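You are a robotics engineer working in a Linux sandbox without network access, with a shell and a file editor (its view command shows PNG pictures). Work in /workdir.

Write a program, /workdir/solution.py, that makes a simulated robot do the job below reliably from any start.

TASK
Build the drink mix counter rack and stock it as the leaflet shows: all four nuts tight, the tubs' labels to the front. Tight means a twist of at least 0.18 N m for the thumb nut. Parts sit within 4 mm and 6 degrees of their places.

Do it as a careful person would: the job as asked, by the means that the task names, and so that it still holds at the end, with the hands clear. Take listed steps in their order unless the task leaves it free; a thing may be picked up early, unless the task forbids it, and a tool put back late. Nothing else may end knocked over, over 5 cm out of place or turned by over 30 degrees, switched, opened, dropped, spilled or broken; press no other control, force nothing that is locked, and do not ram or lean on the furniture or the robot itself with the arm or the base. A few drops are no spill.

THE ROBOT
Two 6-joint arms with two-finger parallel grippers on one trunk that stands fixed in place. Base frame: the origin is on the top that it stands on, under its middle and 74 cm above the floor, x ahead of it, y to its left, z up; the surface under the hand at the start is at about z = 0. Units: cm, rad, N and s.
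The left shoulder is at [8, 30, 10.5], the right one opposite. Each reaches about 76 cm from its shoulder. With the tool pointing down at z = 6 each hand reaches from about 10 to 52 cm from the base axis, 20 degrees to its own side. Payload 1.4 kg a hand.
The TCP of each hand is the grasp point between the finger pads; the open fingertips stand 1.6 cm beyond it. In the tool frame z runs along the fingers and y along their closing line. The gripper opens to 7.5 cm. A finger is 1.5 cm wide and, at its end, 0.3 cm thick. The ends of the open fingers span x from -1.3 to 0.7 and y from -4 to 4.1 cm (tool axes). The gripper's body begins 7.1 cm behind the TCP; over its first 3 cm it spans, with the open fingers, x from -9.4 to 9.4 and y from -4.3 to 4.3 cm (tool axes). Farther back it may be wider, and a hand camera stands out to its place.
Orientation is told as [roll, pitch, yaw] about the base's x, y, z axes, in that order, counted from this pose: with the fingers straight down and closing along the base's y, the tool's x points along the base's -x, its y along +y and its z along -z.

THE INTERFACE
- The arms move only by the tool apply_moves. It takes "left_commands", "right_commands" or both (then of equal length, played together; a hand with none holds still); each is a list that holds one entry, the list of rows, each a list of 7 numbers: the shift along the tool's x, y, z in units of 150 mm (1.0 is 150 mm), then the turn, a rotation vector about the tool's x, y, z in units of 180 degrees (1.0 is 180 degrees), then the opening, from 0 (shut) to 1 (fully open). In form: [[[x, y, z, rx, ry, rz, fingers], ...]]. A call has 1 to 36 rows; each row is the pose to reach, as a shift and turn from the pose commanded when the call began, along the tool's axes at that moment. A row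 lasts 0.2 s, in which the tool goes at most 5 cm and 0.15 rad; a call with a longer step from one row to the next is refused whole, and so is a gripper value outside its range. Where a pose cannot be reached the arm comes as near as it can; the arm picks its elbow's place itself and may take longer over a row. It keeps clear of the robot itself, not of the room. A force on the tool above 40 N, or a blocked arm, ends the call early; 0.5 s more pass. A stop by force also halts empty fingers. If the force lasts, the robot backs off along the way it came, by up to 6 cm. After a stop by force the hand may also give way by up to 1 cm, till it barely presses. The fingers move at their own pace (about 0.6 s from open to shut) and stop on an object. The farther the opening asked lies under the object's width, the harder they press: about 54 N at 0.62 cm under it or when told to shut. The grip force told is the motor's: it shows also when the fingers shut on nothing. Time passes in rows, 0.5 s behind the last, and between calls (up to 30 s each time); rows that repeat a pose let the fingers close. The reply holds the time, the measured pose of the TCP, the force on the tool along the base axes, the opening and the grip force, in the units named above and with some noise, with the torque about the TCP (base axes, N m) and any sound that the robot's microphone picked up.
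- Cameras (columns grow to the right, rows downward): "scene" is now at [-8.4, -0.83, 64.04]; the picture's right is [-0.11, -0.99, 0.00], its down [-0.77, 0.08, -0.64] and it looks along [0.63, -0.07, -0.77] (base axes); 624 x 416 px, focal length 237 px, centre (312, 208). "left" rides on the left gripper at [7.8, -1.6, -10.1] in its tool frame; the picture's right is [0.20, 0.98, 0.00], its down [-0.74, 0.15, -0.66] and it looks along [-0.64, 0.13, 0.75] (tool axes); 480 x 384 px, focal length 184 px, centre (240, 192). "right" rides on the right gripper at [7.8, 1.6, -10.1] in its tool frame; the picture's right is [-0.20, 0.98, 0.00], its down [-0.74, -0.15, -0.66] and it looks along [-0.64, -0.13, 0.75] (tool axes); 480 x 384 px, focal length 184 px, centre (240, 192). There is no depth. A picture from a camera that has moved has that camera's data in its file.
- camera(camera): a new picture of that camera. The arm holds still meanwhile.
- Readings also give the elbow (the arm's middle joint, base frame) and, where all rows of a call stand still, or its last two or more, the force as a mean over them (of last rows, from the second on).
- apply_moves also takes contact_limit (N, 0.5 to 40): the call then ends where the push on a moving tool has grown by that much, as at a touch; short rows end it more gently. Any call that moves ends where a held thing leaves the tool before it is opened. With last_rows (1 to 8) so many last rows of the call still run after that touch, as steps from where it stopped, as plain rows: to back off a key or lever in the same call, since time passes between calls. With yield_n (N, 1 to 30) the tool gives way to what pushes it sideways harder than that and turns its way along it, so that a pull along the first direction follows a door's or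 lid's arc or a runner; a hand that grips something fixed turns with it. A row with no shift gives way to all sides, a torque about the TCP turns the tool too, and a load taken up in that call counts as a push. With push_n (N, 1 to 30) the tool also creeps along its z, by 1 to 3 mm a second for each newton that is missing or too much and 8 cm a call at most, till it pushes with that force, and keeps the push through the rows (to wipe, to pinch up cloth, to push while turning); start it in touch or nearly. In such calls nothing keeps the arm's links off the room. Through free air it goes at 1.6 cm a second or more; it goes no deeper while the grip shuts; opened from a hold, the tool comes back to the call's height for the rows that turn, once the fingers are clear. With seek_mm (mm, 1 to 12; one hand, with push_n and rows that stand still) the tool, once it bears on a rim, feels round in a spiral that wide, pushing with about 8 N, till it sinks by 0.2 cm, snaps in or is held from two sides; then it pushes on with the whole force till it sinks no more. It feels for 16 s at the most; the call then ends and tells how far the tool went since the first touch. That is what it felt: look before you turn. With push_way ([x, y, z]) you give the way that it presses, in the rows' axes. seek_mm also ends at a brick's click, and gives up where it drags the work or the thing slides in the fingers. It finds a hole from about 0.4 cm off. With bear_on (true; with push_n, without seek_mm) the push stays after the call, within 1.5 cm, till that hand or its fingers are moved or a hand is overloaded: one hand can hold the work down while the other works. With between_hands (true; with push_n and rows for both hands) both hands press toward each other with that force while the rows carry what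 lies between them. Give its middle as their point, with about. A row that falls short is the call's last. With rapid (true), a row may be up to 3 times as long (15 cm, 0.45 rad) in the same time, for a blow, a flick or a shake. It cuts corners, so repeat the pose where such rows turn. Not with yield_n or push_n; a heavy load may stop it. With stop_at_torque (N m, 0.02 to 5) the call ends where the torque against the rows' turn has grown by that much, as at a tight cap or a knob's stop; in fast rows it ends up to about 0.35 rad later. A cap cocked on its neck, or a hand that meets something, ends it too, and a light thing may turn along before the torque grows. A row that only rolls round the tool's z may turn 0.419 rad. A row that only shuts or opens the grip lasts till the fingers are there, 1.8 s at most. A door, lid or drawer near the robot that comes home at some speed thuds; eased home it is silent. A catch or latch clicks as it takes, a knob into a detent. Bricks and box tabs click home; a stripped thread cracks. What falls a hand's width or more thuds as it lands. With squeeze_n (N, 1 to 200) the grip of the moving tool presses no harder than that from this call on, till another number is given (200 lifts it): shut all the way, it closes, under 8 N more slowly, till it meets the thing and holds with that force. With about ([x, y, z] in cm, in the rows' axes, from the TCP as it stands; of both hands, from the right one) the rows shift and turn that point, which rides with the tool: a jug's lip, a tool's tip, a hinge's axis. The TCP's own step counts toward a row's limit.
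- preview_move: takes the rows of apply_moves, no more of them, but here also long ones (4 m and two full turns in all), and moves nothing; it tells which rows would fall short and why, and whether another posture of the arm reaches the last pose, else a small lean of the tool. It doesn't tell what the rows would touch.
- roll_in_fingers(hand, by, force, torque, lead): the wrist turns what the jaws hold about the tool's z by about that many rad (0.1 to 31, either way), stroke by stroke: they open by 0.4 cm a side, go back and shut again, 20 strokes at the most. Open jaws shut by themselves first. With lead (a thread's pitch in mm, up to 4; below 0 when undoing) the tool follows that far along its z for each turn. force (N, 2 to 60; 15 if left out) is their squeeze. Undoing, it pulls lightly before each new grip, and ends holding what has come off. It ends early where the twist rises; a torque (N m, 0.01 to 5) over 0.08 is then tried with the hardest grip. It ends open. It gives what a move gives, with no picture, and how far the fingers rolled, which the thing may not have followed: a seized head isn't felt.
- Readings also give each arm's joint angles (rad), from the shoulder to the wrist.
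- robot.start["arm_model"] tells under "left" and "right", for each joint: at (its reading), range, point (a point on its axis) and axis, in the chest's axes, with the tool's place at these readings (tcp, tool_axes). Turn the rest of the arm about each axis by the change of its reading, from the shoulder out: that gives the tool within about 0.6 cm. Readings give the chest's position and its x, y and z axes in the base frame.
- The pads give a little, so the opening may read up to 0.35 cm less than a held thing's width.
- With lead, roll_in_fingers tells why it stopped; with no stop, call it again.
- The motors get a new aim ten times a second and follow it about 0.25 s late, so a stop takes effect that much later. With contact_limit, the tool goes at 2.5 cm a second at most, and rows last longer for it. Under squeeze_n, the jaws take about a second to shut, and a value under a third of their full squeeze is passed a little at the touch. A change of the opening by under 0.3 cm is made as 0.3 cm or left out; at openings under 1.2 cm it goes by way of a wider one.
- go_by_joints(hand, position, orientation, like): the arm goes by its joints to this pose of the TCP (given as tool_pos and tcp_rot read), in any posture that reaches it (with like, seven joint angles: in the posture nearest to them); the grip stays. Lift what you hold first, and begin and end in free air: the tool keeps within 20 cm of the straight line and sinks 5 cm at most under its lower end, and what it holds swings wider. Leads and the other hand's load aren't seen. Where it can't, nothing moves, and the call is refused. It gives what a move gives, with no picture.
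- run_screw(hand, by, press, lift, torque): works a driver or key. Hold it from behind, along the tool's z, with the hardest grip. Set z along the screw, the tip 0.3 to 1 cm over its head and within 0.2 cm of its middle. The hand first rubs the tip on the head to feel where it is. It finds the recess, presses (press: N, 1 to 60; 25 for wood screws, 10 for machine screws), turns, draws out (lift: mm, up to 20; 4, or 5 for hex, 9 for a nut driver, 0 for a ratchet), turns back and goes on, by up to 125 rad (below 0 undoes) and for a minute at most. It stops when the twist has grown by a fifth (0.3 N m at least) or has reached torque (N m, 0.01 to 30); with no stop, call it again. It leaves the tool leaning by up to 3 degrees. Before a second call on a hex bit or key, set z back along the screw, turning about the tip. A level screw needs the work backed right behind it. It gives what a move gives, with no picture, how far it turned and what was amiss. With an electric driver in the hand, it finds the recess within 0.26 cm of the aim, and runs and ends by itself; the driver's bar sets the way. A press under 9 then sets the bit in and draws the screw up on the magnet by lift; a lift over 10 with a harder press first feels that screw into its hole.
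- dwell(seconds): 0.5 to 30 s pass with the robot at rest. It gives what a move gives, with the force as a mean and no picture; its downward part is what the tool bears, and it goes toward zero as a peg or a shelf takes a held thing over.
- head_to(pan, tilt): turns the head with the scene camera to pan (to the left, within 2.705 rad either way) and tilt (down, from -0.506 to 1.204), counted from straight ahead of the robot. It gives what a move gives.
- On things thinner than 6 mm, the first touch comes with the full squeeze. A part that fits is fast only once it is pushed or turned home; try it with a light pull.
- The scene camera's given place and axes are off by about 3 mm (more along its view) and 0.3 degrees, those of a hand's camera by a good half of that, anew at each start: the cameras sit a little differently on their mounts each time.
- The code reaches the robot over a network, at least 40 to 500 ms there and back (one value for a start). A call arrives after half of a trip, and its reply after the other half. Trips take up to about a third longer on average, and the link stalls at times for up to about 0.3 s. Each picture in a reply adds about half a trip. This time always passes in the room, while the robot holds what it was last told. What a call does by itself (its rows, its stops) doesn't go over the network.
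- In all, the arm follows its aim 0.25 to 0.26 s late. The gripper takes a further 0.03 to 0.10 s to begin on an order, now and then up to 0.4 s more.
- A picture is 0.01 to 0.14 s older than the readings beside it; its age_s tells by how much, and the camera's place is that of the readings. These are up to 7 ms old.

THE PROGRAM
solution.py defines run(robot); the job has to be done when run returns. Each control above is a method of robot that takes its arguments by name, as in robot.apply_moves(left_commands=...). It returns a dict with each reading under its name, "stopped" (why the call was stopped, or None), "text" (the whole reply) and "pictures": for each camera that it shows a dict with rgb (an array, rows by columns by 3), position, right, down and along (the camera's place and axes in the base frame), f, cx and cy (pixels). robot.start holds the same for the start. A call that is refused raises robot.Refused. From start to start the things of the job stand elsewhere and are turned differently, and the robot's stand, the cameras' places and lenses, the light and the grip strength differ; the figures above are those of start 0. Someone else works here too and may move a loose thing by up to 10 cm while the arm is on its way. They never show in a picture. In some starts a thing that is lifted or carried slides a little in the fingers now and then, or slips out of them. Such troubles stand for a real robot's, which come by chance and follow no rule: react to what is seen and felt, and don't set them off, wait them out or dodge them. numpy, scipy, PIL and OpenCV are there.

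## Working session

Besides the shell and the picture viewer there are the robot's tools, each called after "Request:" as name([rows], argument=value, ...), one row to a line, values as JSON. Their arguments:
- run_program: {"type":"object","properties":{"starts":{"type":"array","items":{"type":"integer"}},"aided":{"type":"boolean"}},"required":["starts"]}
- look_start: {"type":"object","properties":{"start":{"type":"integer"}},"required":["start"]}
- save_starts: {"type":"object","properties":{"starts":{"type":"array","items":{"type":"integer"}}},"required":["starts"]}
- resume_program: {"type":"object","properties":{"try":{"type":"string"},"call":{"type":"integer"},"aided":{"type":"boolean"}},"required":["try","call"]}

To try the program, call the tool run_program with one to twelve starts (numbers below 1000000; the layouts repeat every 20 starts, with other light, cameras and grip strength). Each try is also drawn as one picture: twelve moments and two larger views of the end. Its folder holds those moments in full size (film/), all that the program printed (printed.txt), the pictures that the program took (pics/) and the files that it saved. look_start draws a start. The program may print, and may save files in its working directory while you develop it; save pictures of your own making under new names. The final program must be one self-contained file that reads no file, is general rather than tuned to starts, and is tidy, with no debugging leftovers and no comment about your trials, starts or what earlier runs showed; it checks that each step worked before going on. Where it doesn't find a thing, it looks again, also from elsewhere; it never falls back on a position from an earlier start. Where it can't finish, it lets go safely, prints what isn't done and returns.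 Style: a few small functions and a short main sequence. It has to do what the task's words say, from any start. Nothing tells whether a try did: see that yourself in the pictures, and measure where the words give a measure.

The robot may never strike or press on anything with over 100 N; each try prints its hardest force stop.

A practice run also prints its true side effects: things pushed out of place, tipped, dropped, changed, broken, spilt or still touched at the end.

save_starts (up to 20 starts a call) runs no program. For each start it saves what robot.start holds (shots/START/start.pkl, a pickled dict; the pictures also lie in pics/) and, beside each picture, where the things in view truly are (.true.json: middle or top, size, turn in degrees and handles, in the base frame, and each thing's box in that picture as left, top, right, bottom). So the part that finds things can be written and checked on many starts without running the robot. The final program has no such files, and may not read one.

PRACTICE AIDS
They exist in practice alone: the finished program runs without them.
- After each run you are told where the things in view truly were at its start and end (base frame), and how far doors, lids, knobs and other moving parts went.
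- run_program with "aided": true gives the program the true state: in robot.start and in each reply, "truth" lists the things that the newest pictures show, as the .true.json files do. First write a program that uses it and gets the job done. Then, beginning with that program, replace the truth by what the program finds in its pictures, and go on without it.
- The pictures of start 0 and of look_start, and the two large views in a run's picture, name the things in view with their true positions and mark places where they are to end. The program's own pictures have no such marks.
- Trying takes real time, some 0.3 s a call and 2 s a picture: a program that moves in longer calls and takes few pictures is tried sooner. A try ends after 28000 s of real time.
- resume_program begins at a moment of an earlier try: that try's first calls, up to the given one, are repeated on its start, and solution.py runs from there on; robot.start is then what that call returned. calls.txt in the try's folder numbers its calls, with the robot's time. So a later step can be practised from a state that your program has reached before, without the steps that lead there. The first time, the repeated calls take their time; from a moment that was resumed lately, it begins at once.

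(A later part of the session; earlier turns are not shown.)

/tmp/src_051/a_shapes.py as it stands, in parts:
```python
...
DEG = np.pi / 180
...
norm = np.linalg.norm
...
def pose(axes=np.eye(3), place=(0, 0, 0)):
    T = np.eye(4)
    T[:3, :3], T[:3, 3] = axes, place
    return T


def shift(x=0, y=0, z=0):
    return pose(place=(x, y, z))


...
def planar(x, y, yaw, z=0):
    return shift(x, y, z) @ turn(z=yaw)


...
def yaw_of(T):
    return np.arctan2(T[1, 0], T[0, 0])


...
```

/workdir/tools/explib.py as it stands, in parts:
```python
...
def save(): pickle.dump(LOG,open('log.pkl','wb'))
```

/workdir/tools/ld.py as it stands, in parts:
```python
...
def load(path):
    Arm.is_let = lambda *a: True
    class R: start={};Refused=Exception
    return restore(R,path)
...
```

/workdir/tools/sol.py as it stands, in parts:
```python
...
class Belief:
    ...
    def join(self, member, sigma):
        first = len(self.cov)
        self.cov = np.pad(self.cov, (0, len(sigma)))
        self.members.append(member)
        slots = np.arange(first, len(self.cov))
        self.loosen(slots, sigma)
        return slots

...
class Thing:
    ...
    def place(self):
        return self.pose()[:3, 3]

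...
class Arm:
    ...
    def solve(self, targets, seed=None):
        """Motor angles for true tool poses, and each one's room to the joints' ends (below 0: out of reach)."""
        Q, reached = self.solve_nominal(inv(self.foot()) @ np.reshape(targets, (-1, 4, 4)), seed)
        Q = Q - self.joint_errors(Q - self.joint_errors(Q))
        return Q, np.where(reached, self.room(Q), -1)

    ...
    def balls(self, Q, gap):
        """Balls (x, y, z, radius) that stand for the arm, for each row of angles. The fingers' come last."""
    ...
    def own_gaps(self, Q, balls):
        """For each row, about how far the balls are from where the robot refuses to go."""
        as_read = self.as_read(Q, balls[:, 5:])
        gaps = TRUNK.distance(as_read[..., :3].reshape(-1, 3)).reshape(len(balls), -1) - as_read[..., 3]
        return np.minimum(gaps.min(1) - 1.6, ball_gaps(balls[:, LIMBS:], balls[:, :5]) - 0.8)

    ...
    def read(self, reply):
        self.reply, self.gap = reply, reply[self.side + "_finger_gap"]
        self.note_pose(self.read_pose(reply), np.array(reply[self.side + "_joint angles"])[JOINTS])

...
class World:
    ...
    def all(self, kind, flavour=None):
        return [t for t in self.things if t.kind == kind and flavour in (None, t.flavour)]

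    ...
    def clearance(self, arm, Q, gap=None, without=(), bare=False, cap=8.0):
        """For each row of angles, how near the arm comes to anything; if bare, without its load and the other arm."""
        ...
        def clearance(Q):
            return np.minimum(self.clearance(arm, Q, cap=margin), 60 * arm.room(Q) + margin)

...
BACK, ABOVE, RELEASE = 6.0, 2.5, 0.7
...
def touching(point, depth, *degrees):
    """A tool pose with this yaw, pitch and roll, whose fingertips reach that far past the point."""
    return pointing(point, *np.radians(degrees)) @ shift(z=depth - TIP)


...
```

View /workdir/runs/051_start5003/film.png

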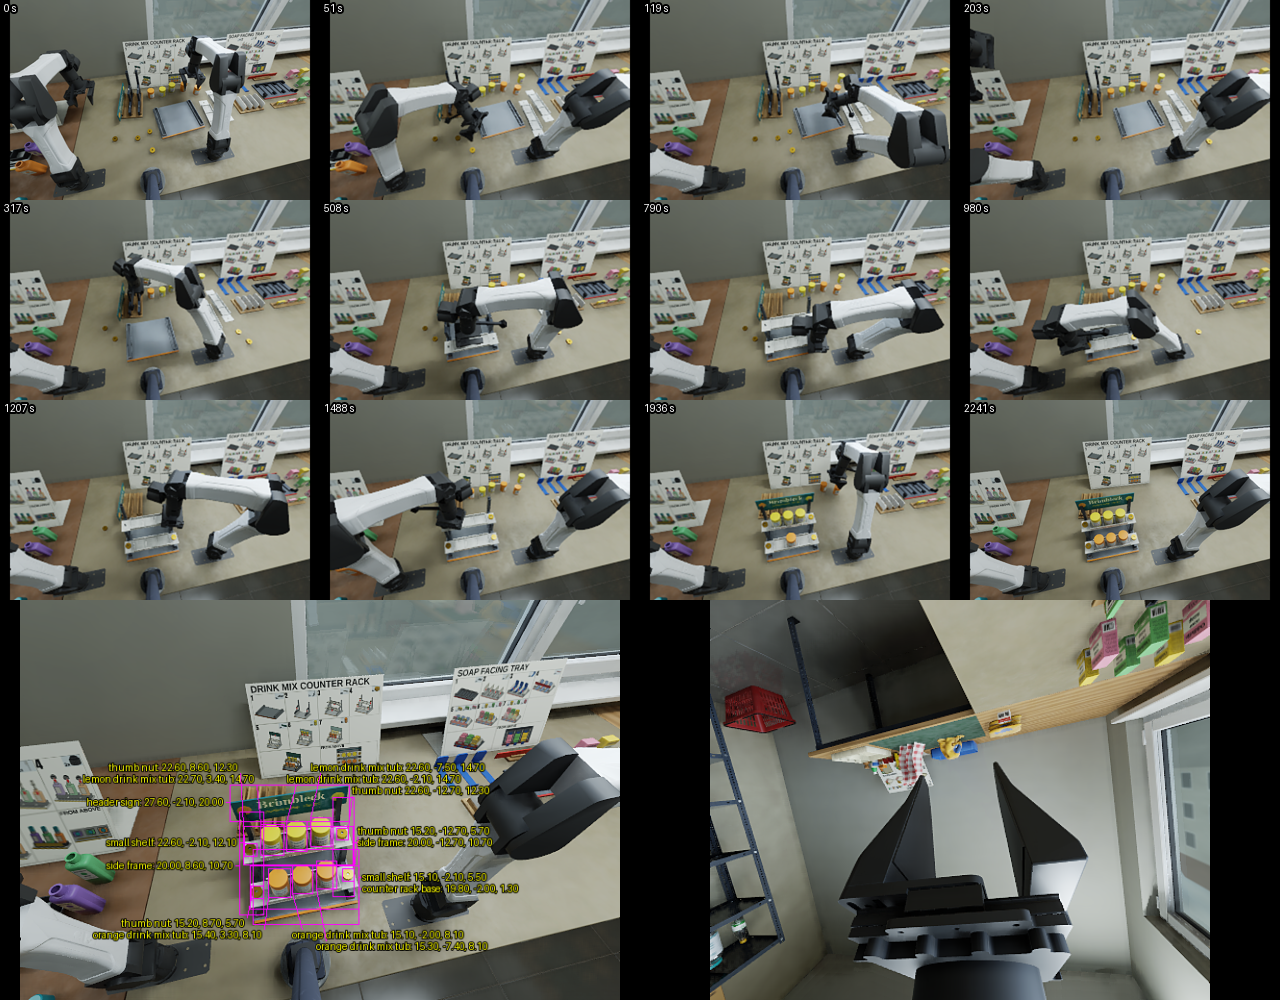

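```bash
cd /workdir; cat src/h_build.py src/j_tubs.py
```

```text
# ---------------------------------------------------------------- fitting the parts

def offset(thing, goal):
    """How the part lies against the goal, as a twist in the goal's axes."""
    return to_twist(inv(goal) @ thing.pose())


def about(point, motion):
    return shift(*point) @ motion @ shift(*-np.array(point))


def watch(world, arm, points, facing):
    """Brings the other hand's camera to where it sees these points of the work."""
    go_and_see(world, world.other(arm), points, 19, 3, facing)


def follow_load(world, arm, thing):
    """Makes sure that the held part shows, if need be to the other hand."""
    if not check_load(world, arm, thing):
        go_and_see(world, world.other(arm), top_of(thing), 20, 3)
        if not check_load(world, arm, thing):
            raise Trouble(f"the {thing} does not show in the fingers")


def enter(world, arm, thing, way, corner, depth, enough=0.3):
    """Lowers the held part till that corner of it is deep enough in its fit; way(height) gives its pose with the
    corner that high above the rim. Where it lands on the rim, it is lifted and aimed anew, later a little aside."""
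    def tool(height):
        return shift(*aside) @ way(height) @ inv(thing.mean)

    def miss():
        return carry(thing.pose(), corner) - carry(way(0), corner)

    for k in range(10):
        aside = carry(turn(z=2.4 * k), (0.16 * (k > 2), 0, 0))
        arm.slide(tool(0.6))
        follow_load(world, arm, thing)
        arm.settle(tool(0.35), 0.1)
        log("   hover", miss(), offset(thing, way(0)) / spread(1, 1))
        arm.advance(tool(-depth))
        follow_load(world, arm, thing)
        log("   down ", miss(), offset(thing, way(0)) / spread(1, 1))
        if miss()[2] < -enough:
            return
        arm.advance(way(0.5) @ inv(way(0)) @ arm.pose())
    raise Trouble(f"the {thing} does not go in")


def leave(world, arm, thing, seat, play):
    """Lets go of a part of the rack, and looks whether it stays in its seat."""
    base, other = world.the("base"), world.other(arm)
    let_go(world, arm, thing, base, play)
    spin = turn(z=offset(thing, seat)[5] * thing.shape.round)
    thing.seat, thing.clues = inv(base.pose()) @ seat, 0.15 * thing.clues
    thing.put(base, thing.seat @ spin, play * 2)
    seen = any([shows(world, eye, thing) for eye in ([arm] if other.is_parked() else [other, arm])])
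    log("   end  ", offset(thing, seat) / spread(1, 1), seen, label_doubt(thing))
    if not seen or not sits(world, thing) or thing.kind == "tub" and label_doubt(thing) > 4:
        inspect(world, thing)
        log("   end  ", offset(thing, seat) / spread(1, 1), seen, label_doubt(thing))
    thing.placed = sits(world, thing)
    if not thing.placed:
        raise Trouble(f"the {thing} does not sit right")


def sits(world, thing, slack=1.0):
    miss = offset(thing, world.the("base").pose() @ thing.seat) / slack
    aside, above = {"nut": (0.5, 0.7), "tub": (0.27, 0.3)}.get(thing.kind, (0.5, 0.3))
    return norm(miss[:2]) < aside and abs(miss[2]) < above and norm(miss[3:5 if thing.kind == "nut" else 6]) < 4 * DEG


def inspect(world, thing):
    """Looks at a part of the rack from the front, to make sure that it is there."""
    for arm in sorted(world.arms, key=lambda arm: norm(arm.pivots[0, :2] - thing.place()[:2])):
        go_and_see(world, world.work_with(arm), top_of(thing), 18, 3, [0, 0, 0.6] - world.the("base").pose()[:3, 1])
        if shows(world, arm, thing):
            return
    thing.missing, thing.placed = True, False
    raise Trouble(f"the {thing} is not at its place")


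IN_CHANNEL = spread((0.08, 0.1, 0.03), (0.15, 0.6, 0.4))


def fit_frame(world, side):
    base, depth, corner = world.the("base"), CHANNEL_TOP - PLATE, (0, 8.5, 0)

    def goal(y=0.0, z=0.0, tilt=0.0):
        return base.pose() @ channel(side) @ shift(0, y, z) @ about(corner, turn(x=-tilt * DEG))

    _, frame, arm, _, _ = pick(world, world.loose("frame")[:1], [(goal(-0.8, 0.5, 4.5), 0)])
    carry_over(world, arm, frame, lambda: goal(-0.8, depth, 4.5), 0)
    watch(world, arm, carry(goal(), grid([0], (-8, -4, 0, 4, 8), (2, 5))), -side * base.pose()[:3, 0])
    enter(world, arm, frame, lambda height: goal(-0.8, depth + height, 4.5), corner, 1.0)
    for y, z, tilt in ((0.6, 0.7, 4.5), (0.5, 0.2, 0), (0, -0.6, 0)):
        arm.advance(goal(y, z, tilt) @ inv(frame.mean))
        check_load(world, arm, frame)
        log("   step ", offset(frame, goal()) / spread(1, 1))
    leave(world, arm, frame, goal(), IN_CHANNEL)


def frame_at(world, side):
    """The frame that stands on this side of the base."""
    return max((t for t in world.all("frame") if t.placed), key=lambda t: side * t.mean[0, 3])


def stud(world, side, level):
    """The pose of a stud's foot."""
    return frame_at(world, side).pose() @ shift(0, *STEPS[level])


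def across(left, right):
    """The level pose half way between two places, with its x toward the second."""
    return planar(*(left + right)[:2] / 2, np.arctan2(*(right - left)[1::-1]), (left + right)[2] / 2)


def slanting(side, first, second, inward=0.0):
    """A pose across the rack, raised by `first` over the frame on that side and by `second` over the other."""
    return shift(-side * inward, 0, (first + second) / 2) @ turn(y=side * (second - first) / (2 * SPAN))


def take_across(world, kind, home):
    """Takes a part that goes across the rack either way round. Returns the arm, the part, the rack's side on which
    the hand's camera will be, and the part's turn."""
    goals = [(home @ turn(z=angle), 0) for angle in (0, np.pi)]
    plan = pick(world, world.loose(kind), goals)
    flip = inv(home) @ plan.goal
    return plan.arm, plan.thing, np.sign((flip @ plan.grasp)[0, 0]), flip


ON_STUDS = spread((0.08, 0.08, 0.03), (0.3, 0.15, 0.4))


def fit_shelf(world, level):
    def home():
        return across(*[stud(world, side, level)[:3, 3] for side in (-1, 1)])

    arm, shelf, side, flip = take_across(world, "shelf", home())

    def goal(first, second):
        return home() @ slanting(side, first, second) @ flip

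    carry_over(world, arm, shelf, lambda: goal(STUD, STUD + 1.2), 0)
    far_end = grid(-side * np.array([4, 8, 10.7, 12.5]), (-2.8, 0, 2.8), [STUD + 1])
    watch(world, arm, carry(home(), far_end), -home()[:3, 1])
    holes = carry(flip, [(side * SPAN, 0, 0), (-side * SPAN, 0, 0)])
    for frame in world.all("frame"):
        frame.play = spread((0.08, 0.1, 0.03), (0.15, 1.5, 0.4))
    enter(world, arm, shelf, lambda height: goal(STUD + height, STUD + height + 1.2), holes[0], 0.8)
    enter(world, arm, shelf, lambda height: goal(STUD - 0.9, STUD + height), holes[1], 0.9)
    arm.advance(goal(-0.4, -0.4) @ inv(shelf.mean))
    check_load(world, arm, shelf)
    log("   in   ", offset(shelf, goal(0, 0)) / spread(1, 1))
    leave(world, arm, shelf, goal(0, 0), ON_STUDS)


IN_SLOTS = spread((0.12, 0.06, 0.04), (0.8, 0.15, 0.2))


def fit_sign(world):
    def home():
        return across(*[carry(frame_at(world, side).pose(), (0, SLOT_Y, SLOT_BOTTOM - NOTCH)) for side in (-1, 1)])

    depth = POST_TOP - SLOT_BOTTOM
    arm, sign, side, flip = take_across(world, "sign", home() @ shift(z=depth))

    def goal(first, second, inward=0.0):
        return home() @ about((0, 0, NOTCH), slanting(side, first, second, inward)) @ flip

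    carry_over(world, arm, sign, lambda: goal(depth, depth + 2.6, 0.6), 0)
    far_end = grid(-side * np.array([4, 8, 10.7, 12.5]), [0], (3, 5, 8))
    watch(world, arm, carry(home(), far_end), -home()[:3, 1] - side * home()[:3, 0])
    ears = carry(flip, [(side * SPAN, 0, NOTCH), (-side * SPAN, 0, NOTCH)])
    enter(world, arm, sign, lambda height: goal(depth + height, depth + height + 2.6, 0.6), ears[0], 0.9)
    arm.advance(goal(1.6, depth + 1.7, -0.35) @ inv(sign.mean))
    enter(world, arm, sign, lambda height: goal(1.6, depth + height, -0.35), ears[1], 1.0)
    for outward in (0.6, 0.9, 1.2):
        for waypoint in ((1.6, 1.7, 0.5), (0.1, 1.7, 0.5), (0, 1.7, -outward), (-0.4, -0.5, -outward)):
            arm.advance(goal(*waypoint) @ inv(sign.mean))
            check_load(world, arm, sign)
            log("   step ", offset(sign, goal(*waypoint)) / spread(1, 1))
        if offset(sign, goal(0, 0))[2] < 0.35:
            break
    leave(world, arm, sign, goal(0, 0), IN_SLOTS)


# ---------------------------------------------------------------- the tubs

STOCK = {"upper": "lemon", "lower": "orange"}
IN_POCKET = spread((0.13, 0.13, 0.015), (0.2, 0.2, 1))


def pocket(world, level, place):
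    """The pose of a tub that stands in that pocket with its label to the front."""
    shelf = across(*[stud(world, side, level)[:3, 3] for side in (-1, 1)])
    return shelf @ shift(place * POCKET, 0, SHELF_FLOOR)


def find_label(world, tub):
    """Looks at the tub's wall, if need be from several sides, till its turn is known well enough to plan by."""
    for facing in ((-0.9, 0, 0.4), (-0.3, 0.9, 0.4), (-0.3, -0.9, 0.4)):
        if label_doubt(tub) > 25:
            look_at(world, tub, facing)


def watch_tub(world, arm, tub, goal):
    """Brings the other hand's camera to the front of the pocket, best where it sees the tub swing in the fingers."""
    front, closing = -goal[:3, 1], (goal @ inv(tub.mean))[:3, 1]
    along = closing * np.sign(closing @ (front - [0, arm.sign, 0]))
    watch(world, arm, carry(goal, np.r_[ring(2.2, 2), ring(2.2, 7)]), front + along + [0, 0, 1])


def centre_in_pocket(world, arm, tub, goal):
    """Moves the held tub, just clear of the floor, till it hangs straight over the middle of its pocket."""
    for _ in range(7):
        arm.settle(shift(z=0.15) @ goal() @ inv(tub.mean), 0.1)
        check_load(world, arm, tub)
        miss = offset(tub, goal())
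        log("   floor", miss / spread(1, 1))
        if norm(miss[:3]) > 0.9 or norm(miss[:2]) < 0.12 and miss[2] < 0.3 and norm(miss[3:]) < 1.5 * DEG:
            break
    if norm(miss[:3]) > 0.6:
        raise Trouble(f"the {tub} does not go down into its pocket")


def stock(world, level, place):
    """Sets a tub of the right flavour into that pocket, with its label to the front."""
    def goal():
        return pocket(world, level, place)

    def way(height):
        return shift(z=height + 1.4) @ goal()

    if (tub := world.at("tub", goal())) and tub.placed:
        return
    tubs = world.loose("tub", STOCK[level])
    for tub in tubs:
        find_label(world, tub)
    _, tub, arm, _, _ = pick(world, tubs, [(goal(), 0)])
    carry_over(world, arm, tub, lambda: way(0), 0)
    watch_tub(world, arm, tub, goal())
    enter(world, arm, tub, way, (0, 0, 0), 1.1, 0.7)
    centre_in_pocket(world, arm, tub, goal)
    leave(world, arm, tub, goal(), IN_POCKET)
```

```bash
cd /workdir; sed -n '/STEP set_base/,/STEP fit_frame/p' runs/051_start5008/dev.txt | grep -v " o[0-9]* " | cut -c1-130 | tr -s ' ' | head -24;  sed -n '/STEP fit_shelf upper/,/STEP fit_nut/p' runs/051_start5008/dev.txt | grep "plan\|move_on\|TROUBLE\|let_go" | cut -c1-130 | tr -s ' '; for s in 5007 5011; do grep -B7 "do not get round" runs/051_start$s/dev.txt | cut -c1-260 | tr -s ' ' | grep -v " o[0-9]* "; done
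```

```text
[41 128s] STEP set_base
[41 128s] choose_site
[41 128s] plan site [ 24. -7.5 -100. ] 60 7.0 2.9 0 True
[41 128s] -> [24. -7.5 -1.75]
[41 128s] move_on_table shelf@[ 28.1 -32.85 -0.01] right
[41 128s] close_in right shelf@[ 28.1 -32.85 -0.01]
[44 138s] search shelf@[ 28.1 -32.86 -0.02] 13
[44 138s] -> True
[44 138s] search shelf@[ 24.98 -42.98 -0.01] 13
[44 138s] -> False
[44 138s] TROUBLE set_base the shelf has been moved 
[44 138s] recover
[44 138s] choose_site
[44 138s] plan site [ 24. -7.5 -100. ] 60 7.0 2.8 0 True
[44 138s] -> [24. -7.5 -1.75]
[47 138s] move_on_table nut@[ 9.22 -7.69 0.02] right
[47 138s] close_in right nut@[ 9.22 -7.69 0.02]
[56 158s] carry_over right nut@[ 9.2 -7.89 2.38]
[61 171s] let_go right nut@[ 40.03 -33.95 0.05]
[63 174s] search_near True
[65 179s] search nut@[ 39.98 -34.07 0. ]
[65 179s] -> True
[65 179s] search_near True
[67 184s] search nut@[ 39.96 -34.1 0. ]
[255 557s] plan inf staging inf None
[255 557s] plan inf None
[260 580s] TROUBLE fit_shelf neither hand can take the shelf to its place 
[260 580s] plan inf staging inf None
[260 580s] plan inf None
[262 584s] move_on_table nut@[ 39.98 -34.07 0. ] right
[276 621s] let_go right nut@[19.89 14.13 0.07]
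[285 656s] TROUBLE fit_shelf neither hand can take the shelf to its place 
[285 656s] plan inf staging inf None
[285 656s] plan inf None
[290 680s] move_on_table nut@[ 41.96 -28.18 -0. ] right
[305 718s] let_go right nut@[9.78 8.03 0.1 ]
[314 753s] TROUBLE fit_shelf neither hand can take the shelf to its place 
[314 753s] plan inf staging inf None
[314 753s] plan inf None
[318 773s] move_on_table lemon tub@[ 43.03 -42.55 0.02] right
[332 804s] let_go right lemon tub@[ 7.94 -10.03 0.03]
[335 808s] TROUBLE fit_shelf neither hand can take the shelf to its place 
[336 808s] plan inf staging 10.79 ('right', array([ 28. , -33.98, 0. ]), 0)
[336 808s] move_on_table shelf@[ 20.77 -34.04 0. ] right
[350 837s] let_go right shelf@[ 27.99 -33.96 0.08]
[353 841s] plan 1.03 ('right', 5)
[386 899s] let_go right shelf@[27.09 -8.31 11.3 ] base@[24.27 -7.76 0.02]
[942 1703s] end [-0.12 -0.01 0.02 -0.09 0.25 0.9 ] True 1
[942 1703s] STEP stock upper 1
[942 1703s] plan inf staging 1.58 ('right', array([ 40. , -10.09, 0. ]), 0)
[942 1703s] move_on_table lemon tub@[44.36 -8.85 -0.03] right
[944 1720s] close_in right lemon tub@[44.36 -8.85 -0.03]
[953 1734s] TROUBLE stock the fingers do not get round the lemon tub 
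[917 1686s] end [ 0.02 -0.06 -0. 0.21 -0.18 -0.98] True 1
[917 1686s] STEP stock upper 1
[917 1686s] plan 0.47 ('right', 40)
[919 1698s] close_in right lemon tub@[ 49.38 -17.21 -0.06]
[929 1713s] TROUBLE stock the fingers do not get round the lemon tub 
--
[1034 1905s] end [ 0.02 0.04 -0.02 0.14 0.11 0.56] True 0
[1034 1905s] STEP stock lower 1
[1034 1905s] plan 0.54 ('right', 30)
[1036 1920s] close_in right orange tub@[ 50.11 -35.29 -0.02]
[1047 1939s] TROUBLE stock the fingers do not get round the orange tub 
```

```bash
cd /workdir; grep "^\[9[45][0-9] " runs/051_start5007/moves.txt | sed -n 4,14p | cut -c1-200 | tr -s ' '; echo; grep "^\[92[0-9] " runs/051_start5011/moves.txt | cut -c1-200| tr -s ' '; echo;  grep "^\[104[0-7] " runs/051_start5011/moves.txt | cut -c1-200| tr -s ' '; echo; sed -n '/STEP set_base/,/STEP fit_frame/p' runs/051_start5008/dev.txt | grep "move_on\|let_go\|drag" | cut -c1-130 | tr -s ' '; for s in 5000 5001 5002 5006 5008 5009; do grep -B12 "does not sit right" runs/051_start$s/dev.txt | grep "floor\|end  \|TROUBLE" | cut -c1-100 | tr -s ' '; done
```

```text
[945 1721s] r n1 at[22.79 -2.48 22.27] tilt41.2 cmd-meas[ 0.12 0.07 -0.09] dq[-0.2 0.3 -0.1 -0.1 -0.2 -0.3] F[-0.9, -2.2, -2.7] T[0.03, 0.0, 0.0] gap5.48 200 
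[946 1727s] r n26 at[43.34 -9.68 11.71] tilt10.4 cmd-meas[-0.05 -0.31 -0.7 ] dq[-0.3 0.9 0.2 0.3 -0.2 -0.2] F[0.8, 1.3, 1.1] T[0.03, -0.06, -0.01] gap5.48 
[948 1729s] r n4 at[44.08 -9.32 8.02] tilt10.4 cmd-meas[-0.18 -0. -0.47] dq[ 0. 0.3 0.6 -0.2 0.1 -0. ] F[0.3, 0.1, 1.7] T[0.01, 0.06, 0.0] gap5.48 
[950 1731s] r n6 at[44.31 -9.1 5.89] tilt10.7 cmd-meas[-0.29 0.32 -0.82] dq[ 0.4 0.8 0.4 -0.4 0. 0.4] F[-2.1, -1.0, -0.1] T[0.01, 0.02, -0.02] gap5.48 
[951 1732s] r n1 at[44.56 -8.95 5.91] tilt11.1 cmd-meas[-0.11 0.31 -0.4 ] dq[ 0.3 0.7 -0.2 -0. 0.2 0.4] F[0.8, 0.4, 0.0] T[0.01, 0.04, 0.01] gap5.48 
[952 1733s] r n1 at[43.97 -9.22 5.42] tilt9.6 cmd-meas[-0.16 0.25 -0.32] dq[ 0.3 0.5 -0.1 0. 0.3 0.3] F[2.4, 1.4, 1.5] T[-0.02, 0.01, 0.01] gap5.48 
[953 1734s] r n1 at[44.65 -8.57 6.36] tilt11.8 cmd-meas[-0.16 -0.01 0.06] dq[ 0.1 -0.5 0.8 -0.3 0.3 -0.3] F[5.1, 2.3, -0.2] T[-0.02, 0.03, 0.03] gap5.48 
[954 1736s] r n6 at[43.66 -9.17 10.45] tilt10.9 cmd-meas[ 0.4 -0.06 0.99] dq[-0.3 -0.8 -0.9 -0.1 -0.2 -0. ] F[-3.7, -1.4, -3.3] T[0.02, -0.07, -0.03] gap5.48 
[955 1740s] r n1 at[43.67 -9.18 10.55] tilt11.0 cmd-meas[ 0.07 -0.12 0.57] dq[-0.2 -0.5 -0.5 0.4 -0.3 -0.2] F[-0.5, 0.4, -0.8] T[0.0, -0.01, -0.04] gap5.48 200 
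[956 1745s] r n21 at[42.43 -7.75 11.32] tilt20.6 cmd-meas[-0.07 0.19 -0.65] dq[ 0.3 0.9 -0. -0. 0.3 0.4] F[-0.4, -0.3, 1.1] T[0.0, 0.04, 0.04] gap5.48 
[958 1747s] r n4 at[43.4 -8.17 8.13] tilt20.9 cmd-meas[ 0.02 -0.33 -0.75] dq[-0.2 0.7 0.4 -0.2 -0. -0.4] F[-0.8, 0.1, 1.2] T[-0.01, 0.05, -0.01] gap5.48 

[920 1698s] r n1 at[21.97 -2.6 22.56] tilt43.1 cmd-meas[-0.02 0.06 -0.11] dq[-0.1 0.5 -0.4 0.4 -0.3 -0.2] F[-0.7, -1.6, -0.7] T[0.01, 0.0, 0.01] gap5.44 200 
[921 1705s] r n26 at[ 47.79 -20.73 10.56] tilt40.3 cmd-meas[ 0. -0.46 -0.98] dq[-0.4 1.1 0.3 -0.1 0.3 -0.7] F[0.0, 1.1, 1.6] T[0.03, 0.04, 0.03] gap5.44 
[923 1706s] r n4 at[ 48.53 -19.17 7.17] tilt39.9 cmd-meas[-0. 0.18 -0.32] dq[ 0.3 0.1 0.4 -0.7 0.6 0.7] F[-1.7, 0.6, -0.2] T[0.04, 0.0, 0.04] gap5.44 
[925 1708s] r n1 at[ 48.86 -18.89 7.53] tilt40.2 cmd-meas[0.18 0.12 0.73] dq[ 0.1 -0.8 -0.2 -0.1 0.3 -0.2] F[2.6, -1.7, -0.5] T[0.06, 0.06, 0.0] gap5.44 
[926 1710s] r n7 at[ 49.13 -17.49 6. ] tilt40.0 cmd-meas[-0.06 0.17 -1. ] dq[ 0.1 1.2 0.2 -0.5 -0. 0. ] F[-0.9, -1.2, 1.7] T[0.04, -0.01, 0.07] gap5.44 
[927 1711s] r n1 at[ 49.25 -17.4 6.03] tilt40.3 cmd-meas[ 0.38 0.08 -0.43] dq[ 0.1 1. -0.5 -0.6 -0.2 0.1] F[-3.3, 0.7, -0.4] T[-0.04, 0.0, -0.02] gap5.44 
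[928 1712s] r n1 at[ 49.4 -17.5 5.83] tilt40.0 cmd-meas[ 0.29 -0.14 -0.27] dq[-0.1 0.6 -0.3 -0.3 -0.1 -0. ] F[1.2, -0.5, 1.2] T[-0.02, 0.04, 0.04] gap5.44 
[929 1713s] r n1 at[ 48.8 -17.54 5.2 ] tilt39.4 cmd-meas[ 0.03 -0.09 -0.23] dq[-0.2 0.4 -0.1 -0. -0.3 -0. ] F[3.4, 0.1, -0.2] T[0.02, 0.01, 0.01] gap5.44 

[1041 1933s] r n4 at[ 49.32 -36.52 7.64] tilt29.7 cmd-meas[0.02 0.01 0.36] dq[-0.1 -0.7 0.4 -0.4 0.1 0.2] F[4.4, -1.4, 0.9] T[0.03, 0.06, 0.01] gap5.47 
[1043 1934s] r n1 at[ 49.46 -36.42 7.8 ] tilt30.3 cmd-meas[0.31 0.12 0.69] dq[ 0.2 -0.7 -0.3 -0.3 0.2 0.3] F[1.4, -1.0, -0.7] T[-0.02, 0.03, -0.01] gap5.47 
[1044 1936s] r n6 at[ 49.84 -35.54 5.95] tilt30.0 cmd-meas[ 0.07 0.26 -0.78] dq[ 0.3 1.3 -0.4 0.1 0.1 0.2] F[0.3, -0.3, 1.2] T[0.03, 0.02, 0.06] gap5.47 
[1045 1937s] r n1 at[ 49.88 -35.41 5.9 ] tilt29.9 cmd-meas[ 0.2 0.25 -0.31] dq[ 0.1 0.9 -0.8 0.3 -0.3 -0.1] F[-0.4, -0.2, 0.0] T[-0.04, 0.05, -0.07] gap5.47 
[1046 1938s] r n1 at[ 50.23 -35.48 5.92] tilt30.1 cmd-meas[ 0.05 0.03 -0.31] dq[-0.1 0.7 -0.4 0.2 -0.4 0.2] F[-3.1, 0.5, 0.0] T[-0.02, -0.03, 0.01] gap5.47 
[1047 1939s] r n1 at[ 49.54 -35.34 5.32] tilt29.6 cmd-meas[ 0.11 -0.08 -0.15] dq[-0. 0.5 -0.4 0.1 -0.3 -0.2] F[-4.6, 1.3, -1.3] T[-0.04, -0.01, -0.01] gap5.47 

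[41 128s] move_on_table shelf@[ 28.1 -32.85 -0.01] right
[47 138s] move_on_table nut@[ 9.22 -7.69 0.02] right
[61 171s] let_go right nut@[ 40.03 -33.95 0.05]
[68 184s] move_on_table nut@[8.51 1.95 0.02] right
[86 225s] let_go right nut@[ 42.05 -28.19 0.05]
[92 239s] move_on_table nut@[13.88 6.04 0.01] left
[108 284s] let_go left nut@[26.18 30.07 -0. ]
[114 295s] drag base@[ 27.77 -13.51 -0.01]
[897 1837s] floor [-0.16 -0.02 0.07 -0.29 0.14 0.18]
[902 1841s] floor [ 0. 0.11 0.25 0.18 -0.22 0.13]
[906 1846s] end [ 0.33 -0.06 -0.01 0.01 0.05 -0.76] True 1
[910 1866s] end [ 0.37 -0.05 -0. 0.11 -0.07 -0.76] True 1
[910 1866s] TROUBLE stock the lemon tub does not sit right 
[1067 1926s] floor [ 0.03 -0.04 0.08 -0.21 0.01 0.07]
[1070 1930s] end [ 0.26 0.15 -0.01 -0.08 0. 0.12] True 2
[1072 1935s] end [ 0.27 0.14 -0.01 -0.08 -0.03 -0.88] True 1
[1072 1935s] TROUBLE stock the orange tub does not sit right 
[1160 2083s] floor [ 0.2 -0.07 -0.04 -0.43 -0.36 0.16]
[1164 2086s] floor [ 0.04 0.06 0.13 0.09 -0.12 -0.05]
[1167 2090s] end [ 0.34 0.08 -0.01 0.13 0.07 -0.07] True 2
[1172 2112s] end [ 0.34 0.07 -0.01 0.19 0.18 1.92] True 2
[1172 2112s] TROUBLE stock the orange tub does not sit right 
[1031 2201s] floor [ 0.14 -0.06 0.04 0.07 -0.6 0.91]
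[1034 2204s] floor [ 0.01 0.05 0.17 0.46 0.04 -0.15]
[1038 2209s] end [-0.32 -0.03 -0.02 0.07 0.17 2.42] True 1
[1043 2235s] end [-0.33 -0.03 -0.02 0.13 0.27 2.42] True 1
[1043 2235s] TROUBLE stock the orange tub does not sit right 
[919 1581s] floor [-0.04 0. 0.21 0.08 0.14 -0.3 ]
[923 1585s] end [ 0.06 0.3 0.01 0.15 -0.11 -2.44] True 1
[932 1622s] end [ 0.07 0.28 0. 0.23 -0.23 -2.44] True 1
[932 1622s] TROUBLE stock the lemon tub does not sit right 
[958 1672s] floor [-0.07 0.02 0.18 -0.25 -0. -1.23]
[962 1676s] end [-0.27 0.14 0.01 0.03 -0.17 -1.15] True 1
[966 1691s] end [-0.27 0.14 0. 0.2 -0.15 -1.15] True 1
[966 1691s] TROUBLE stock the lemon tub does not sit right 
[1136 1952s] floor [-0.2 0.08 0.17 0.71 1.15 0.24]
[1139 1954s] floor [-0.02 -0.01 0.13 0.38 -0.22 0.16]
[1142 1958s] end [ 0.31 -0.14 -0. 0.08 0.06 -1. ] True 2
[1144 1963s] end [ 0.31 -0.16 -0.01 0.16 0.03 -1. ] True 1
[1144 1963s] TROUBLE stock the orange tub does not sit right 
[1128 2416s] floor [-0.05 0.04 0.15 0.2 0.19 -0.18]
[1132 2421s] end [ 0.34 0.08 0. -0.11 -0. 0.08] True 1
[1136 2440s] end [ 0.34 0.09 -0. -0.15 -0.1 0.08] True 1
[1136 2440s] TROUBLE stock the orange tub does not sit right 
[1022 1834s] floor [ 0.05 0.04 0.1 0.07 -0.01 -0.46]
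[1026 1838s] end [ 0.02 0.38 -0.01 0.05 0.01 -0.19] True 1
[1030 1858s] end [-0.01 0.38 -0.01 0.08 0.06 -1.18] True 1
[1030 1858s] TROUBLE stock the orange tub does not sit right 
```

```bash
cd /workdir; cat > tools/t84.py <<'E'
exec(open('/workdir/tools/ld.py').read())
w=load('/workdir/runs/051_start5008/state_set_base.pkl')
for t in w.all('shelf'): print(t.place(), yaw_of(t.pose())/DEG)
sh=min(w.all('shelf'),key=lambda t:norm(t.place()-[20.7,-34,0]))
ot=[t for t in w.all('shelf') if t is not sh][0]; ot.mean=planar(18,-7,-1.7,5)
arm=w.right
for side in (-1,1):
  for x in (6.5,3,0,-4,-6.5):
    out=[]
    for pitch in (-20,-10,0,10,20,30):
        T=sh.pose()@touching((side*x,0,1.1),0.8,90+side*90,pitch)
        Q,room=arm.solve(np.array([T,shift(z=ABOVE)@T,T@shift(z=-ABOVE)]))
        c=w.clearance(arm,Q,7.1,[sh],bare=True,cap=1.0); og=arm.own_gaps(Q,arm.balls(Q,7.1))
        out.append(f'{room.min():5.2f}/{c.min():5.2f}/{og.min():5.1f}')
    print(side,x,T[:2,3],' '.join(out))
E
python3 tools/t84.py; grep -n '"shelf"' src/a_shapes.py; grep -n -A4 '"shelf": Shape' src/a_shapes.py
```

```text
[ 20.73 -34.04  -0.  ] 5.26342145395709
[ 24.95 -42.94  -0.01] 5.2577059624468845
-1 6.5 [ 13.86 -34.67]  0.34/-3.47/ -3.5  0.35/-3.36/ -3.4  0.36/-2.54/ -2.5  0.33/-3.52/ -3.5  0.22/-4.80/ -4.8  0.09/-5.37/ -5.4
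-1 3 [ 17.34 -34.35]  0.36/-2.27/ -2.3  0.41/-2.84/ -2.8  0.45/-2.94/ -2.9  0.39/-2.62/ -2.6  0.30/-2.16/ -2.2  0.18/-3.59/ -3.6
-1 0 [ 20.33 -34.07]  0.36/-0.51/ -0.5  0.44/-1.32/ -1.3  0.51/-2.82/ -2.8  0.45/-4.08/ -4.1  0.36/-3.63/ -3.6  0.24/-3.64/ -3.1
-1 -4 [ 24.31 -33.71]  0.34/ 0.32/  2.3  0.45/ 0.35/  1.3  0.56/-0.24/ -0.2  0.55/-2.35/ -2.3  0.43/-3.77/ -3.8  0.31/-4.26/ -4.3
-1 -6.5 [ 26.8  -33.48]  0.32/ 0.32/  4.1  0.45/ 0.35/  3.1  0.57/ 0.39/  1.9  0.62/-0.22/ -0.2  0.49/-2.24/ -2.2  0.35/-3.54/ -3.5
1 6.5 [ 27.6 -33.4] -0.59/-1.85/ -1.8 -0.68/-0.38/ -0.4 -0.76/ 0.39/  1.1 -0.83/ 0.35/  2.4 -0.88/ 0.32/  4.1 -0.92/ 0.30/  5.6
1 3 [ 24.11 -33.73] -0.34/-4.77/ -4.8 -0.53/-3.55/ -3.6 -0.66/-2.32/ -2.3 -0.76/-1.02/ -1.0 -0.84/ 0.32/  0.6 -0.90/ 0.30/  2.6
1 0 [ 21.13 -34.  ]  0.07/-5.78/ -5.8 -0.29/-5.38/ -5.4 -0.52/-4.95/ -5.0 -0.68/-3.94/ -3.9 -0.79/-2.27/ -2.3 -0.87/-0.29/ -0.3
1 -4 [ 17.14 -34.37]  0.14/-6.17/ -6.2  0.15/-5.69/ -5.7 -0.17/-5.66/ -5.7 -0.50/-5.20/ -5.2 -0.69/-5.35/ -5.3 -0.80/-3.75/ -3.8
1 -6.5 [ 14.65 -34.6 ]  0.15/-5.65/ -5.3  0.12/-5.43/ -5.4  0.11/-5.55/ -5.6 -0.30/-5.32/ -5.3 -0.58/-5.67/ -5.7 -0.75/-4.86/ -4.9
225:    "shelf": Shape([[(-12.5, 12.5), (-2.8, 2.8), (0, SHELF_FLOOR)]]
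245:RESTS = {"base": [turn()], "holder": [turn()], "shelf": [turn()], "sign": [],
250:           "shelf": [turn(*tilts * DEG) for tilts in np.array([(22, 0), (-22, 0), (0, 16), (0, -16)])],
225:    "shelf": Shape([[(-12.5, 12.5), (-2.8, 2.8), (0, SHELF_FLOOR)]]
226-                   + [[(-8.46, 8.46), (side * 2.45, side * 2.8), (0, 1.79)] for side in (-1, 1)]
227-                   + [[(x - 0.14, x + 0.14), (-2.7, 2.7), (0, 1.2)] for x in (-7.95, -2.74, 2.74, 7.95)],
228-                   rims=[(x, 0, 0.36, SHELF_FLOOR) for x in (-SPAN, SPAN)]),
229-    "sign": Shape([[(-12.5, 12.5), (-0.19, 0.19), (NOTCH, SIGN_HEIGHT)],
```

```bash
cd /workdir; for s in 5003 5007; do ls runs/051_start$s/pics | grep png | tail -5 | head -1; done; python3 - <<'E'
from PIL import Image; import glob
ims=[]
for s in (5003,5007):
    fs=sorted(glob.glob(f'/workdir/runs/051_start{s}/pics/*scene.png'),key=lambda f:int(f.split('/')[-1].split('_')[0]))
    im=Image.open(fs[-1]).convert('RGB'); ims.append(im.crop((180,110,420,330)).resize((720,660),Image.BICUBIC))
o=Image.new('RGB',(1440,660)); o.paste(ims[0],(0,0)); o.paste(ims[1],(720,0)); o.save('/tmp/m.png')
E
grep -A1 "STEP fit_sign" -h runs/051_start50*/dev.txt >/dev/null; for s in runs/051_start50*; do sed -n '/STEP fit_sign/,/STEP stock/p' $s/dev.txt | grep "plan" | head -1 | cut -c1-60; done
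```

```text
986_right.png
985_right.png
[744 1565s]    plan 0.71 ('left', 50)
[803 1482s]    plan 0.45 ('left', 45)
[785 1719s]    plan 0.5 ('left', 50)
[734 1510s]    plan 0.58 ('right', 50)
[687 1352s]    plan 0.45 ('left', 45)
[962 2126s]    plan 0.62 ('left', 50)
[795 1403s]    plan 0.5 ('left', 50)
[862 1586s]    plan 0.45 ('left', 45)
[862 1904s]    plan 0.5 ('left', 50)
[763 1420s]    plan 0.4 ('left', 40)
[736 1391s]    plan 0.5 ('left', 50)
[837 1564s]    plan 0.45 ('left', 45)
```

View /tmp/m.png

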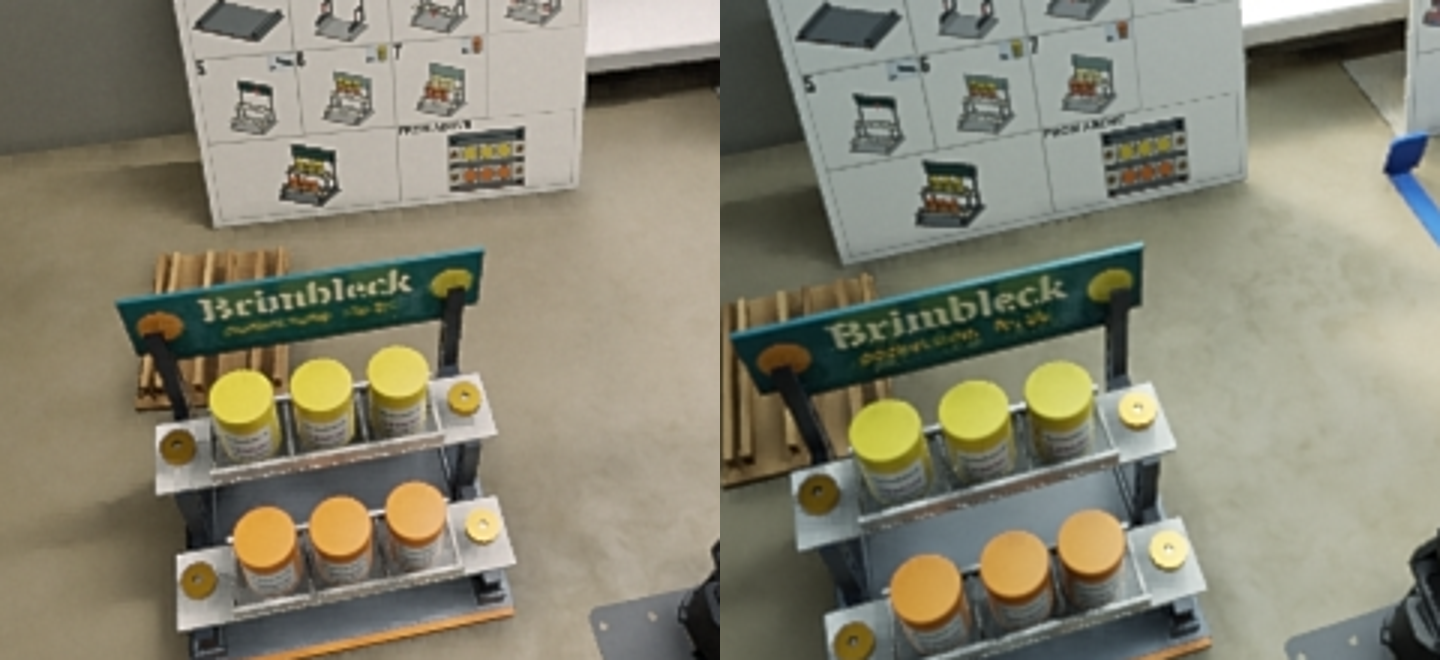

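```bash
cd /workdir; for s in 5007 5011; do echo == $s; grep -B75 -A50 "nut does not go in" runs/051_start$s/dev.txt | grep "plan \|hover\|down \|TROUBLE\|end  \|let_go" | cut -c1-110 | tr -s ' '; done; echo; grep -B14 -A22 "does not show on its stud" runs/051_start5005/dev.txt | cut -c1-130 | tr -s ' '
```

```text
== 5007
[520 1006s] plan 1.57 ('right', 0)
[538 1046s] hover [ 0. -0.05 0.39] [ 0.03 -0.05 0.39 -0.18 -0.09 0.07]
[540 1048s] down [ 0.01 -0.07 -0.3 ] [ 0.04 -0.05 -0.3 0.83 -0. -0.13]
[545 1052s] hover [0.05 0.01 0.41] [ 0.03 0.03 0.41 0.07 -0.19 -0.14]
[547 1054s] down [-0.03 -0.02 -0.34] [-0.02 -0.03 -0.34 0.47 0.26 0.14]
[553 1059s] hover [ 0.06 -0.04 0.43] [ 0.07 -0. 0.43 0.1 -0.25 0.07]
[555 1060s] down [-0.05 -0.01 -0.35] [-0.04 -0.04 -0.35 0.81 0.14 0.1 ]
[559 1064s] hover [0.11 0.1 0.43] [ 0.05 0.14 0.43 -0.05 0.03 -0.14]
[561 1066s] down [ 0.02 -0.03 -0.36] [ 0.03 -0.02 -0.36 0.57 -0.07 -0.03]
[567 1071s] hover [-0.22 0.05 0.38] [-0.21 -0.07 0.38 -0.07 0.17 -0.17]
[569 1073s] down [-0.16 -0.16 -0.39] [-0.06 -0.21 -0.39 0.8 -0.21 0.45]
[575 1078s] hover [ 0.31 -0.09 0.39] [ 0.32 0.08 0.39 0.1 -0.45 0.21]
[577 1080s] down [ 0.12 -0.12 -0.39] [ 0.16 -0.05 -0.39 0.89 -0.06 -0.04]
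[583 1085s] hover [-0.15 0.15 0.29] [-0.21 0.05 0.29 0.01 0.32 -0.3 ]
[585 1086s] down [ 0.03 0.12 -0.44] [-0.03 0.12 -0.44 0.18 -0.34 -0.14]
[591 1092s] hover [-0.04 -0.3 0.37] [ 0.12 -0.28 0.37 -0.12 -0.59 -0.03]
[593 1093s] down [-0.15 -0.17 -0.37] [-0.05 -0.22 -0.37 0.58 -0.08 0.33]
[599 1099s] hover [0.15 0.11 0.54] [ 0.07 0.17 0.54 0.13 -0.17 0.35]
[601 1100s] down [ 0.04 -0.02 -0.4 ] [ 0.04 -0. -0.4 0.12 -0.03 0.01]
[607 1106s] hover [-0.2 0.18 0.41] [-0.27 0.06 0.41 0.16 0.37 -0.13]
[609 1107s] down [-0.06 -0.02 -0.42] [-0.04 -0.05 -0.42 0.89 -0.37 -0.08]
[610 1109s] TROUBLE fit_nut the nut does not go in 
[617 1126s] let_go right nut@[ 34.06 -22.36 -0.17]
[623 1138s] plan 1.55 ('right', 0)
[640 1165s] hover [0.05 0. 0.31] [-0. 0.05 0.31 0.06 -0.12 -0.13]
[642 1166s] down [-0.04 0.15 -0.89] [-0.15 -0.04 -0.89 0.17 -0.05 0.19]
[642 1166s] let_go right nut@[ 22.66 -13.43 12.11] base@[19.79 -2.84 0.07]
[645 1170s] end [-0.08 0.01 -0.08 0. -0.6 0.19] True 180
[645 1170s] plan turn right 0 55
== 5011
[272 537s] hover [0.01 0.06 0.35] [ 0.08 -0.03 0.37 -0.02 -0.15 -0.11]
[275 539s] down [-0.01 -0.16 -0.93] [-0.21 0.03 -0.95 0.17 0.16 0.1 ]
[281 544s] hover [0.03 0.01 0.28] [ 0.03 -0.04 0.1 -0.38 -0.96 0.06]
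[284 546s] down [ 0.06 -0. -0.95] [-0.03 -0.04 -0.44 -0.15 2.69 -0.08]
[287 548s] let_go right shelf@[22. -2.96 11.42] base@[19.1 -2.92 0.04]
[291 553s] end [ 0.01 0.02 -0. -0.13 0.01 0.19] True 180
[291 553s] plan 0.67 ('right', 0)
[312 599s] hover [-0. -0.01 0.39] [ 0.02 -0. 0.39 0.12 -0.23 -0.15]
[314 601s] down [-0.1 -0.03 -0.23] [ 0.06 -0.09 -0.23 -0.2 -0.17 0.22]
[318 605s] hover [ 0.06 -0. 0.37] [-0.01 0.06 0.37 0.08 0.06 -0.08]
[320 606s] down [-0.03 -0.11 -0.26] [ 0.11 -0.01 -0.26 -0.05 -0.09 -0.07]
[324 610s] hover [0.04 0.02 0.4 ] [-0.02 0.03 0.4 0. 0.18 -0.05]
[326 612s] down [-0.06 -0.19 -0.26] [ 0.2 -0.01 -0.26 0.09 0.35 -0.12]
[332 617s] hover [ 0.19 -0.05 0.16] [-0. 0.19 0.16 0.16 -0.63 -0.07]
[334 618s] down [ 0.04 -0.13 -0.25] [ 0.12 0.07 -0.25 0.16 -0.12 -0.17]
[340 624s] hover [0.05 0.08 0.42] [-0.09 0.03 0.42 0.05 0.16 0.08]
[342 625s] down [-0.02 -0.06 -0.28] [ 0.06 -0. -0.28 0.37 0.59 -0.47]
[348 631s] hover [0.29 0.02 0.36] [-0.09 0.27 0.36 0.44 0.77 -0.25]
[350 632s] down [ 0.12 -0.13 -0.26] [ 0.09 0.14 -0.26 0.25 0.04 0.22]
[356 638s] hover [-0.17 0.02 0.4 ] [ 0.03 -0.16 0.4 -0.04 -0.17 -0.07]
[358 640s] down [-0.18 -0.03 -0.25] [ 0.07 -0.17 -0.25 -0.28 -0.3 -0.15]
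[364 645s] hover [ 0. -0.09 0.33] [0.09 0.03 0.33 0.16 0.6 0.19]
[366 647s] down [-0.14 -0.26 -0.24] [ 0.29 -0.07 -0.24 -0.03 -0.27 -0.23]
[372 653s] hover [-0. -0.03 0.09] [ 0.03 0. 0.09 -0.31 -0.38 -0.6 ]
[374 654s] down [ 0.06 -0.17 -0.26] [ 0.15 0.1 -0.26 -0.11 -0.61 -0.02]
[380 660s] hover [-0.08 0.01 0.48] [ 0.01 -0.08 0.48 0.52 0.09 -0.3 ]
[382 661s] down [-0.25 0.08 -0.24] [-0.02 -0.27 -0.24 -0.18 -0.32 0.09]
[383 663s] TROUBLE fit_nut the nut does not go in 
[389 674s] let_go right nut@[ 25.99 -29.89 -0.02]
[395 685s] plan 0.7 ('right', 0)
[411 713s] hover [-0.06 0.03 0.36] [-0.06 0.03 0.36 0.06 0.22 0.21]
[413 715s] down [-0.01 0. -0.79] [-0.01 0. -0.79 0.28 -0.01 -0.1 ]
[413 715s] let_go right nut@[ 14.49 -13.59 5.6 ] base@[19.11 -2.92 0.04]
[416 718s] end [-0.01 0.01 0. 0.36 0.19 -0.4 ] True 180
[416 718s] plan turn right 0 95

[897 1957s] stroke 65 None 2.47 0.23 [0.28, 0.19, 0.09]
[899 1962s] stroke 66 None 2.33 0.27 [1.03, -0.42, 0.07]
[901 1966s] stroke 65 None 2.47 0.28 [0.1, 0.25, 0.04]
[903 1968s] o201 right d0.08,0.20 fit 624/638 nut:15:1.00 
[903 1968s] height 0.31
[904 1971s] stroke 65 None 2.35 0.19 [0.05, -0.02, 0.06]
[906 1976s] stroke 65 None 2.47 0.28 [0.43, 0.05, 0.11]
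[908 1980s] stroke 65 None 2.38 0.26 [0.87, -0.23, 0.06]
[910 1985s] stroke 65 None 2.47 0.25 [0.43, -0.01, 0.09]
[912 1990s] stroke 66 None 2.4 0.27 [0.61, 0.02, 0.08]
[915 1996s] stroke 66 None 2.45 0.26 [0.72, -0.2, 0.1]
[917 2000s] stroke 65 None 2.45 0.25 [0.16, 0.24, 0.07]
[920 2006s] stroke 67 None 2.4 0.22 [1.01, -0.29, 0.08]
[922 2008s] o202 right d0.09,0.19 fit 559/559 
[922 2008s] TROUBLE fit_nut a nut does not show on its stud 
[922 2008s] recover
[923 2012s] inspect nut@[29.33 1.99 11.92]
[928 2036s] o203 left d0.01,0.08 fit 1135/1135 nut:55:0.96 
[928 2036s] plan turn right 0 65
[934 2063s] o204 right d0.08,0.21 fit 760/794 nut:27:0.74 
[934 2063s] height 0.14
[937 2067s] o205 right d0.08,0.12 fit 621/636 nut:16:1.00 
[937 2067s] height 0.19
[939 2071s] stroke 65 None 2.42 0.28 [0.62, 0.2, 0.06]
[941 2076s] stroke 66 None 2.4 0.25 [0.36, -0.05, 0.07]
[943 2080s] stroke 67 None 2.47 0.28 [1.36, -0.36, 0.08]
[945 2085s] stroke 66 None 2.4 0.22 [1.06, -0.35, 0.08]
[947 2091s] stroke 65 None 2.47 0.24 [0.33, 0.26, 0.1]
[949 2097s] stroke 66 None 2.33 0.31 [0.88, -0.17, 0.08]
[951 2103s] stroke 65 None 2.47 0.15 [0.14, 0.16, 0.04]
[954 2111s] stroke 66 None 2.33 0.28 [0.89, -0.63, 0.09]
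[956 2113s] o206 right d0.10,0.19 fit 630/648 nut:19:0.89 
[956 2113s] height 0.04
[957 2118s] CALL apply_moves {'rapid': False, 'stop_at_torque': 0.36} stopped in row 10 (right hand): the torque grew by the amo
[957 2118s] TEXT stopped in row 10 (right hand): the torque grew by the amount asked; the commanded pose is now the measured one
[957 2118s] stroke 44 stopped in row 10 (right hand): the torque grew by the amoun 2.47 0.13 [0.23, -0.24, -0.02]
[959 2122s] CALL apply_moves {'rapid': False, 'stop_at_torque': 0.36} stopped in row 4 (right hand): the torque grew by the amou
```

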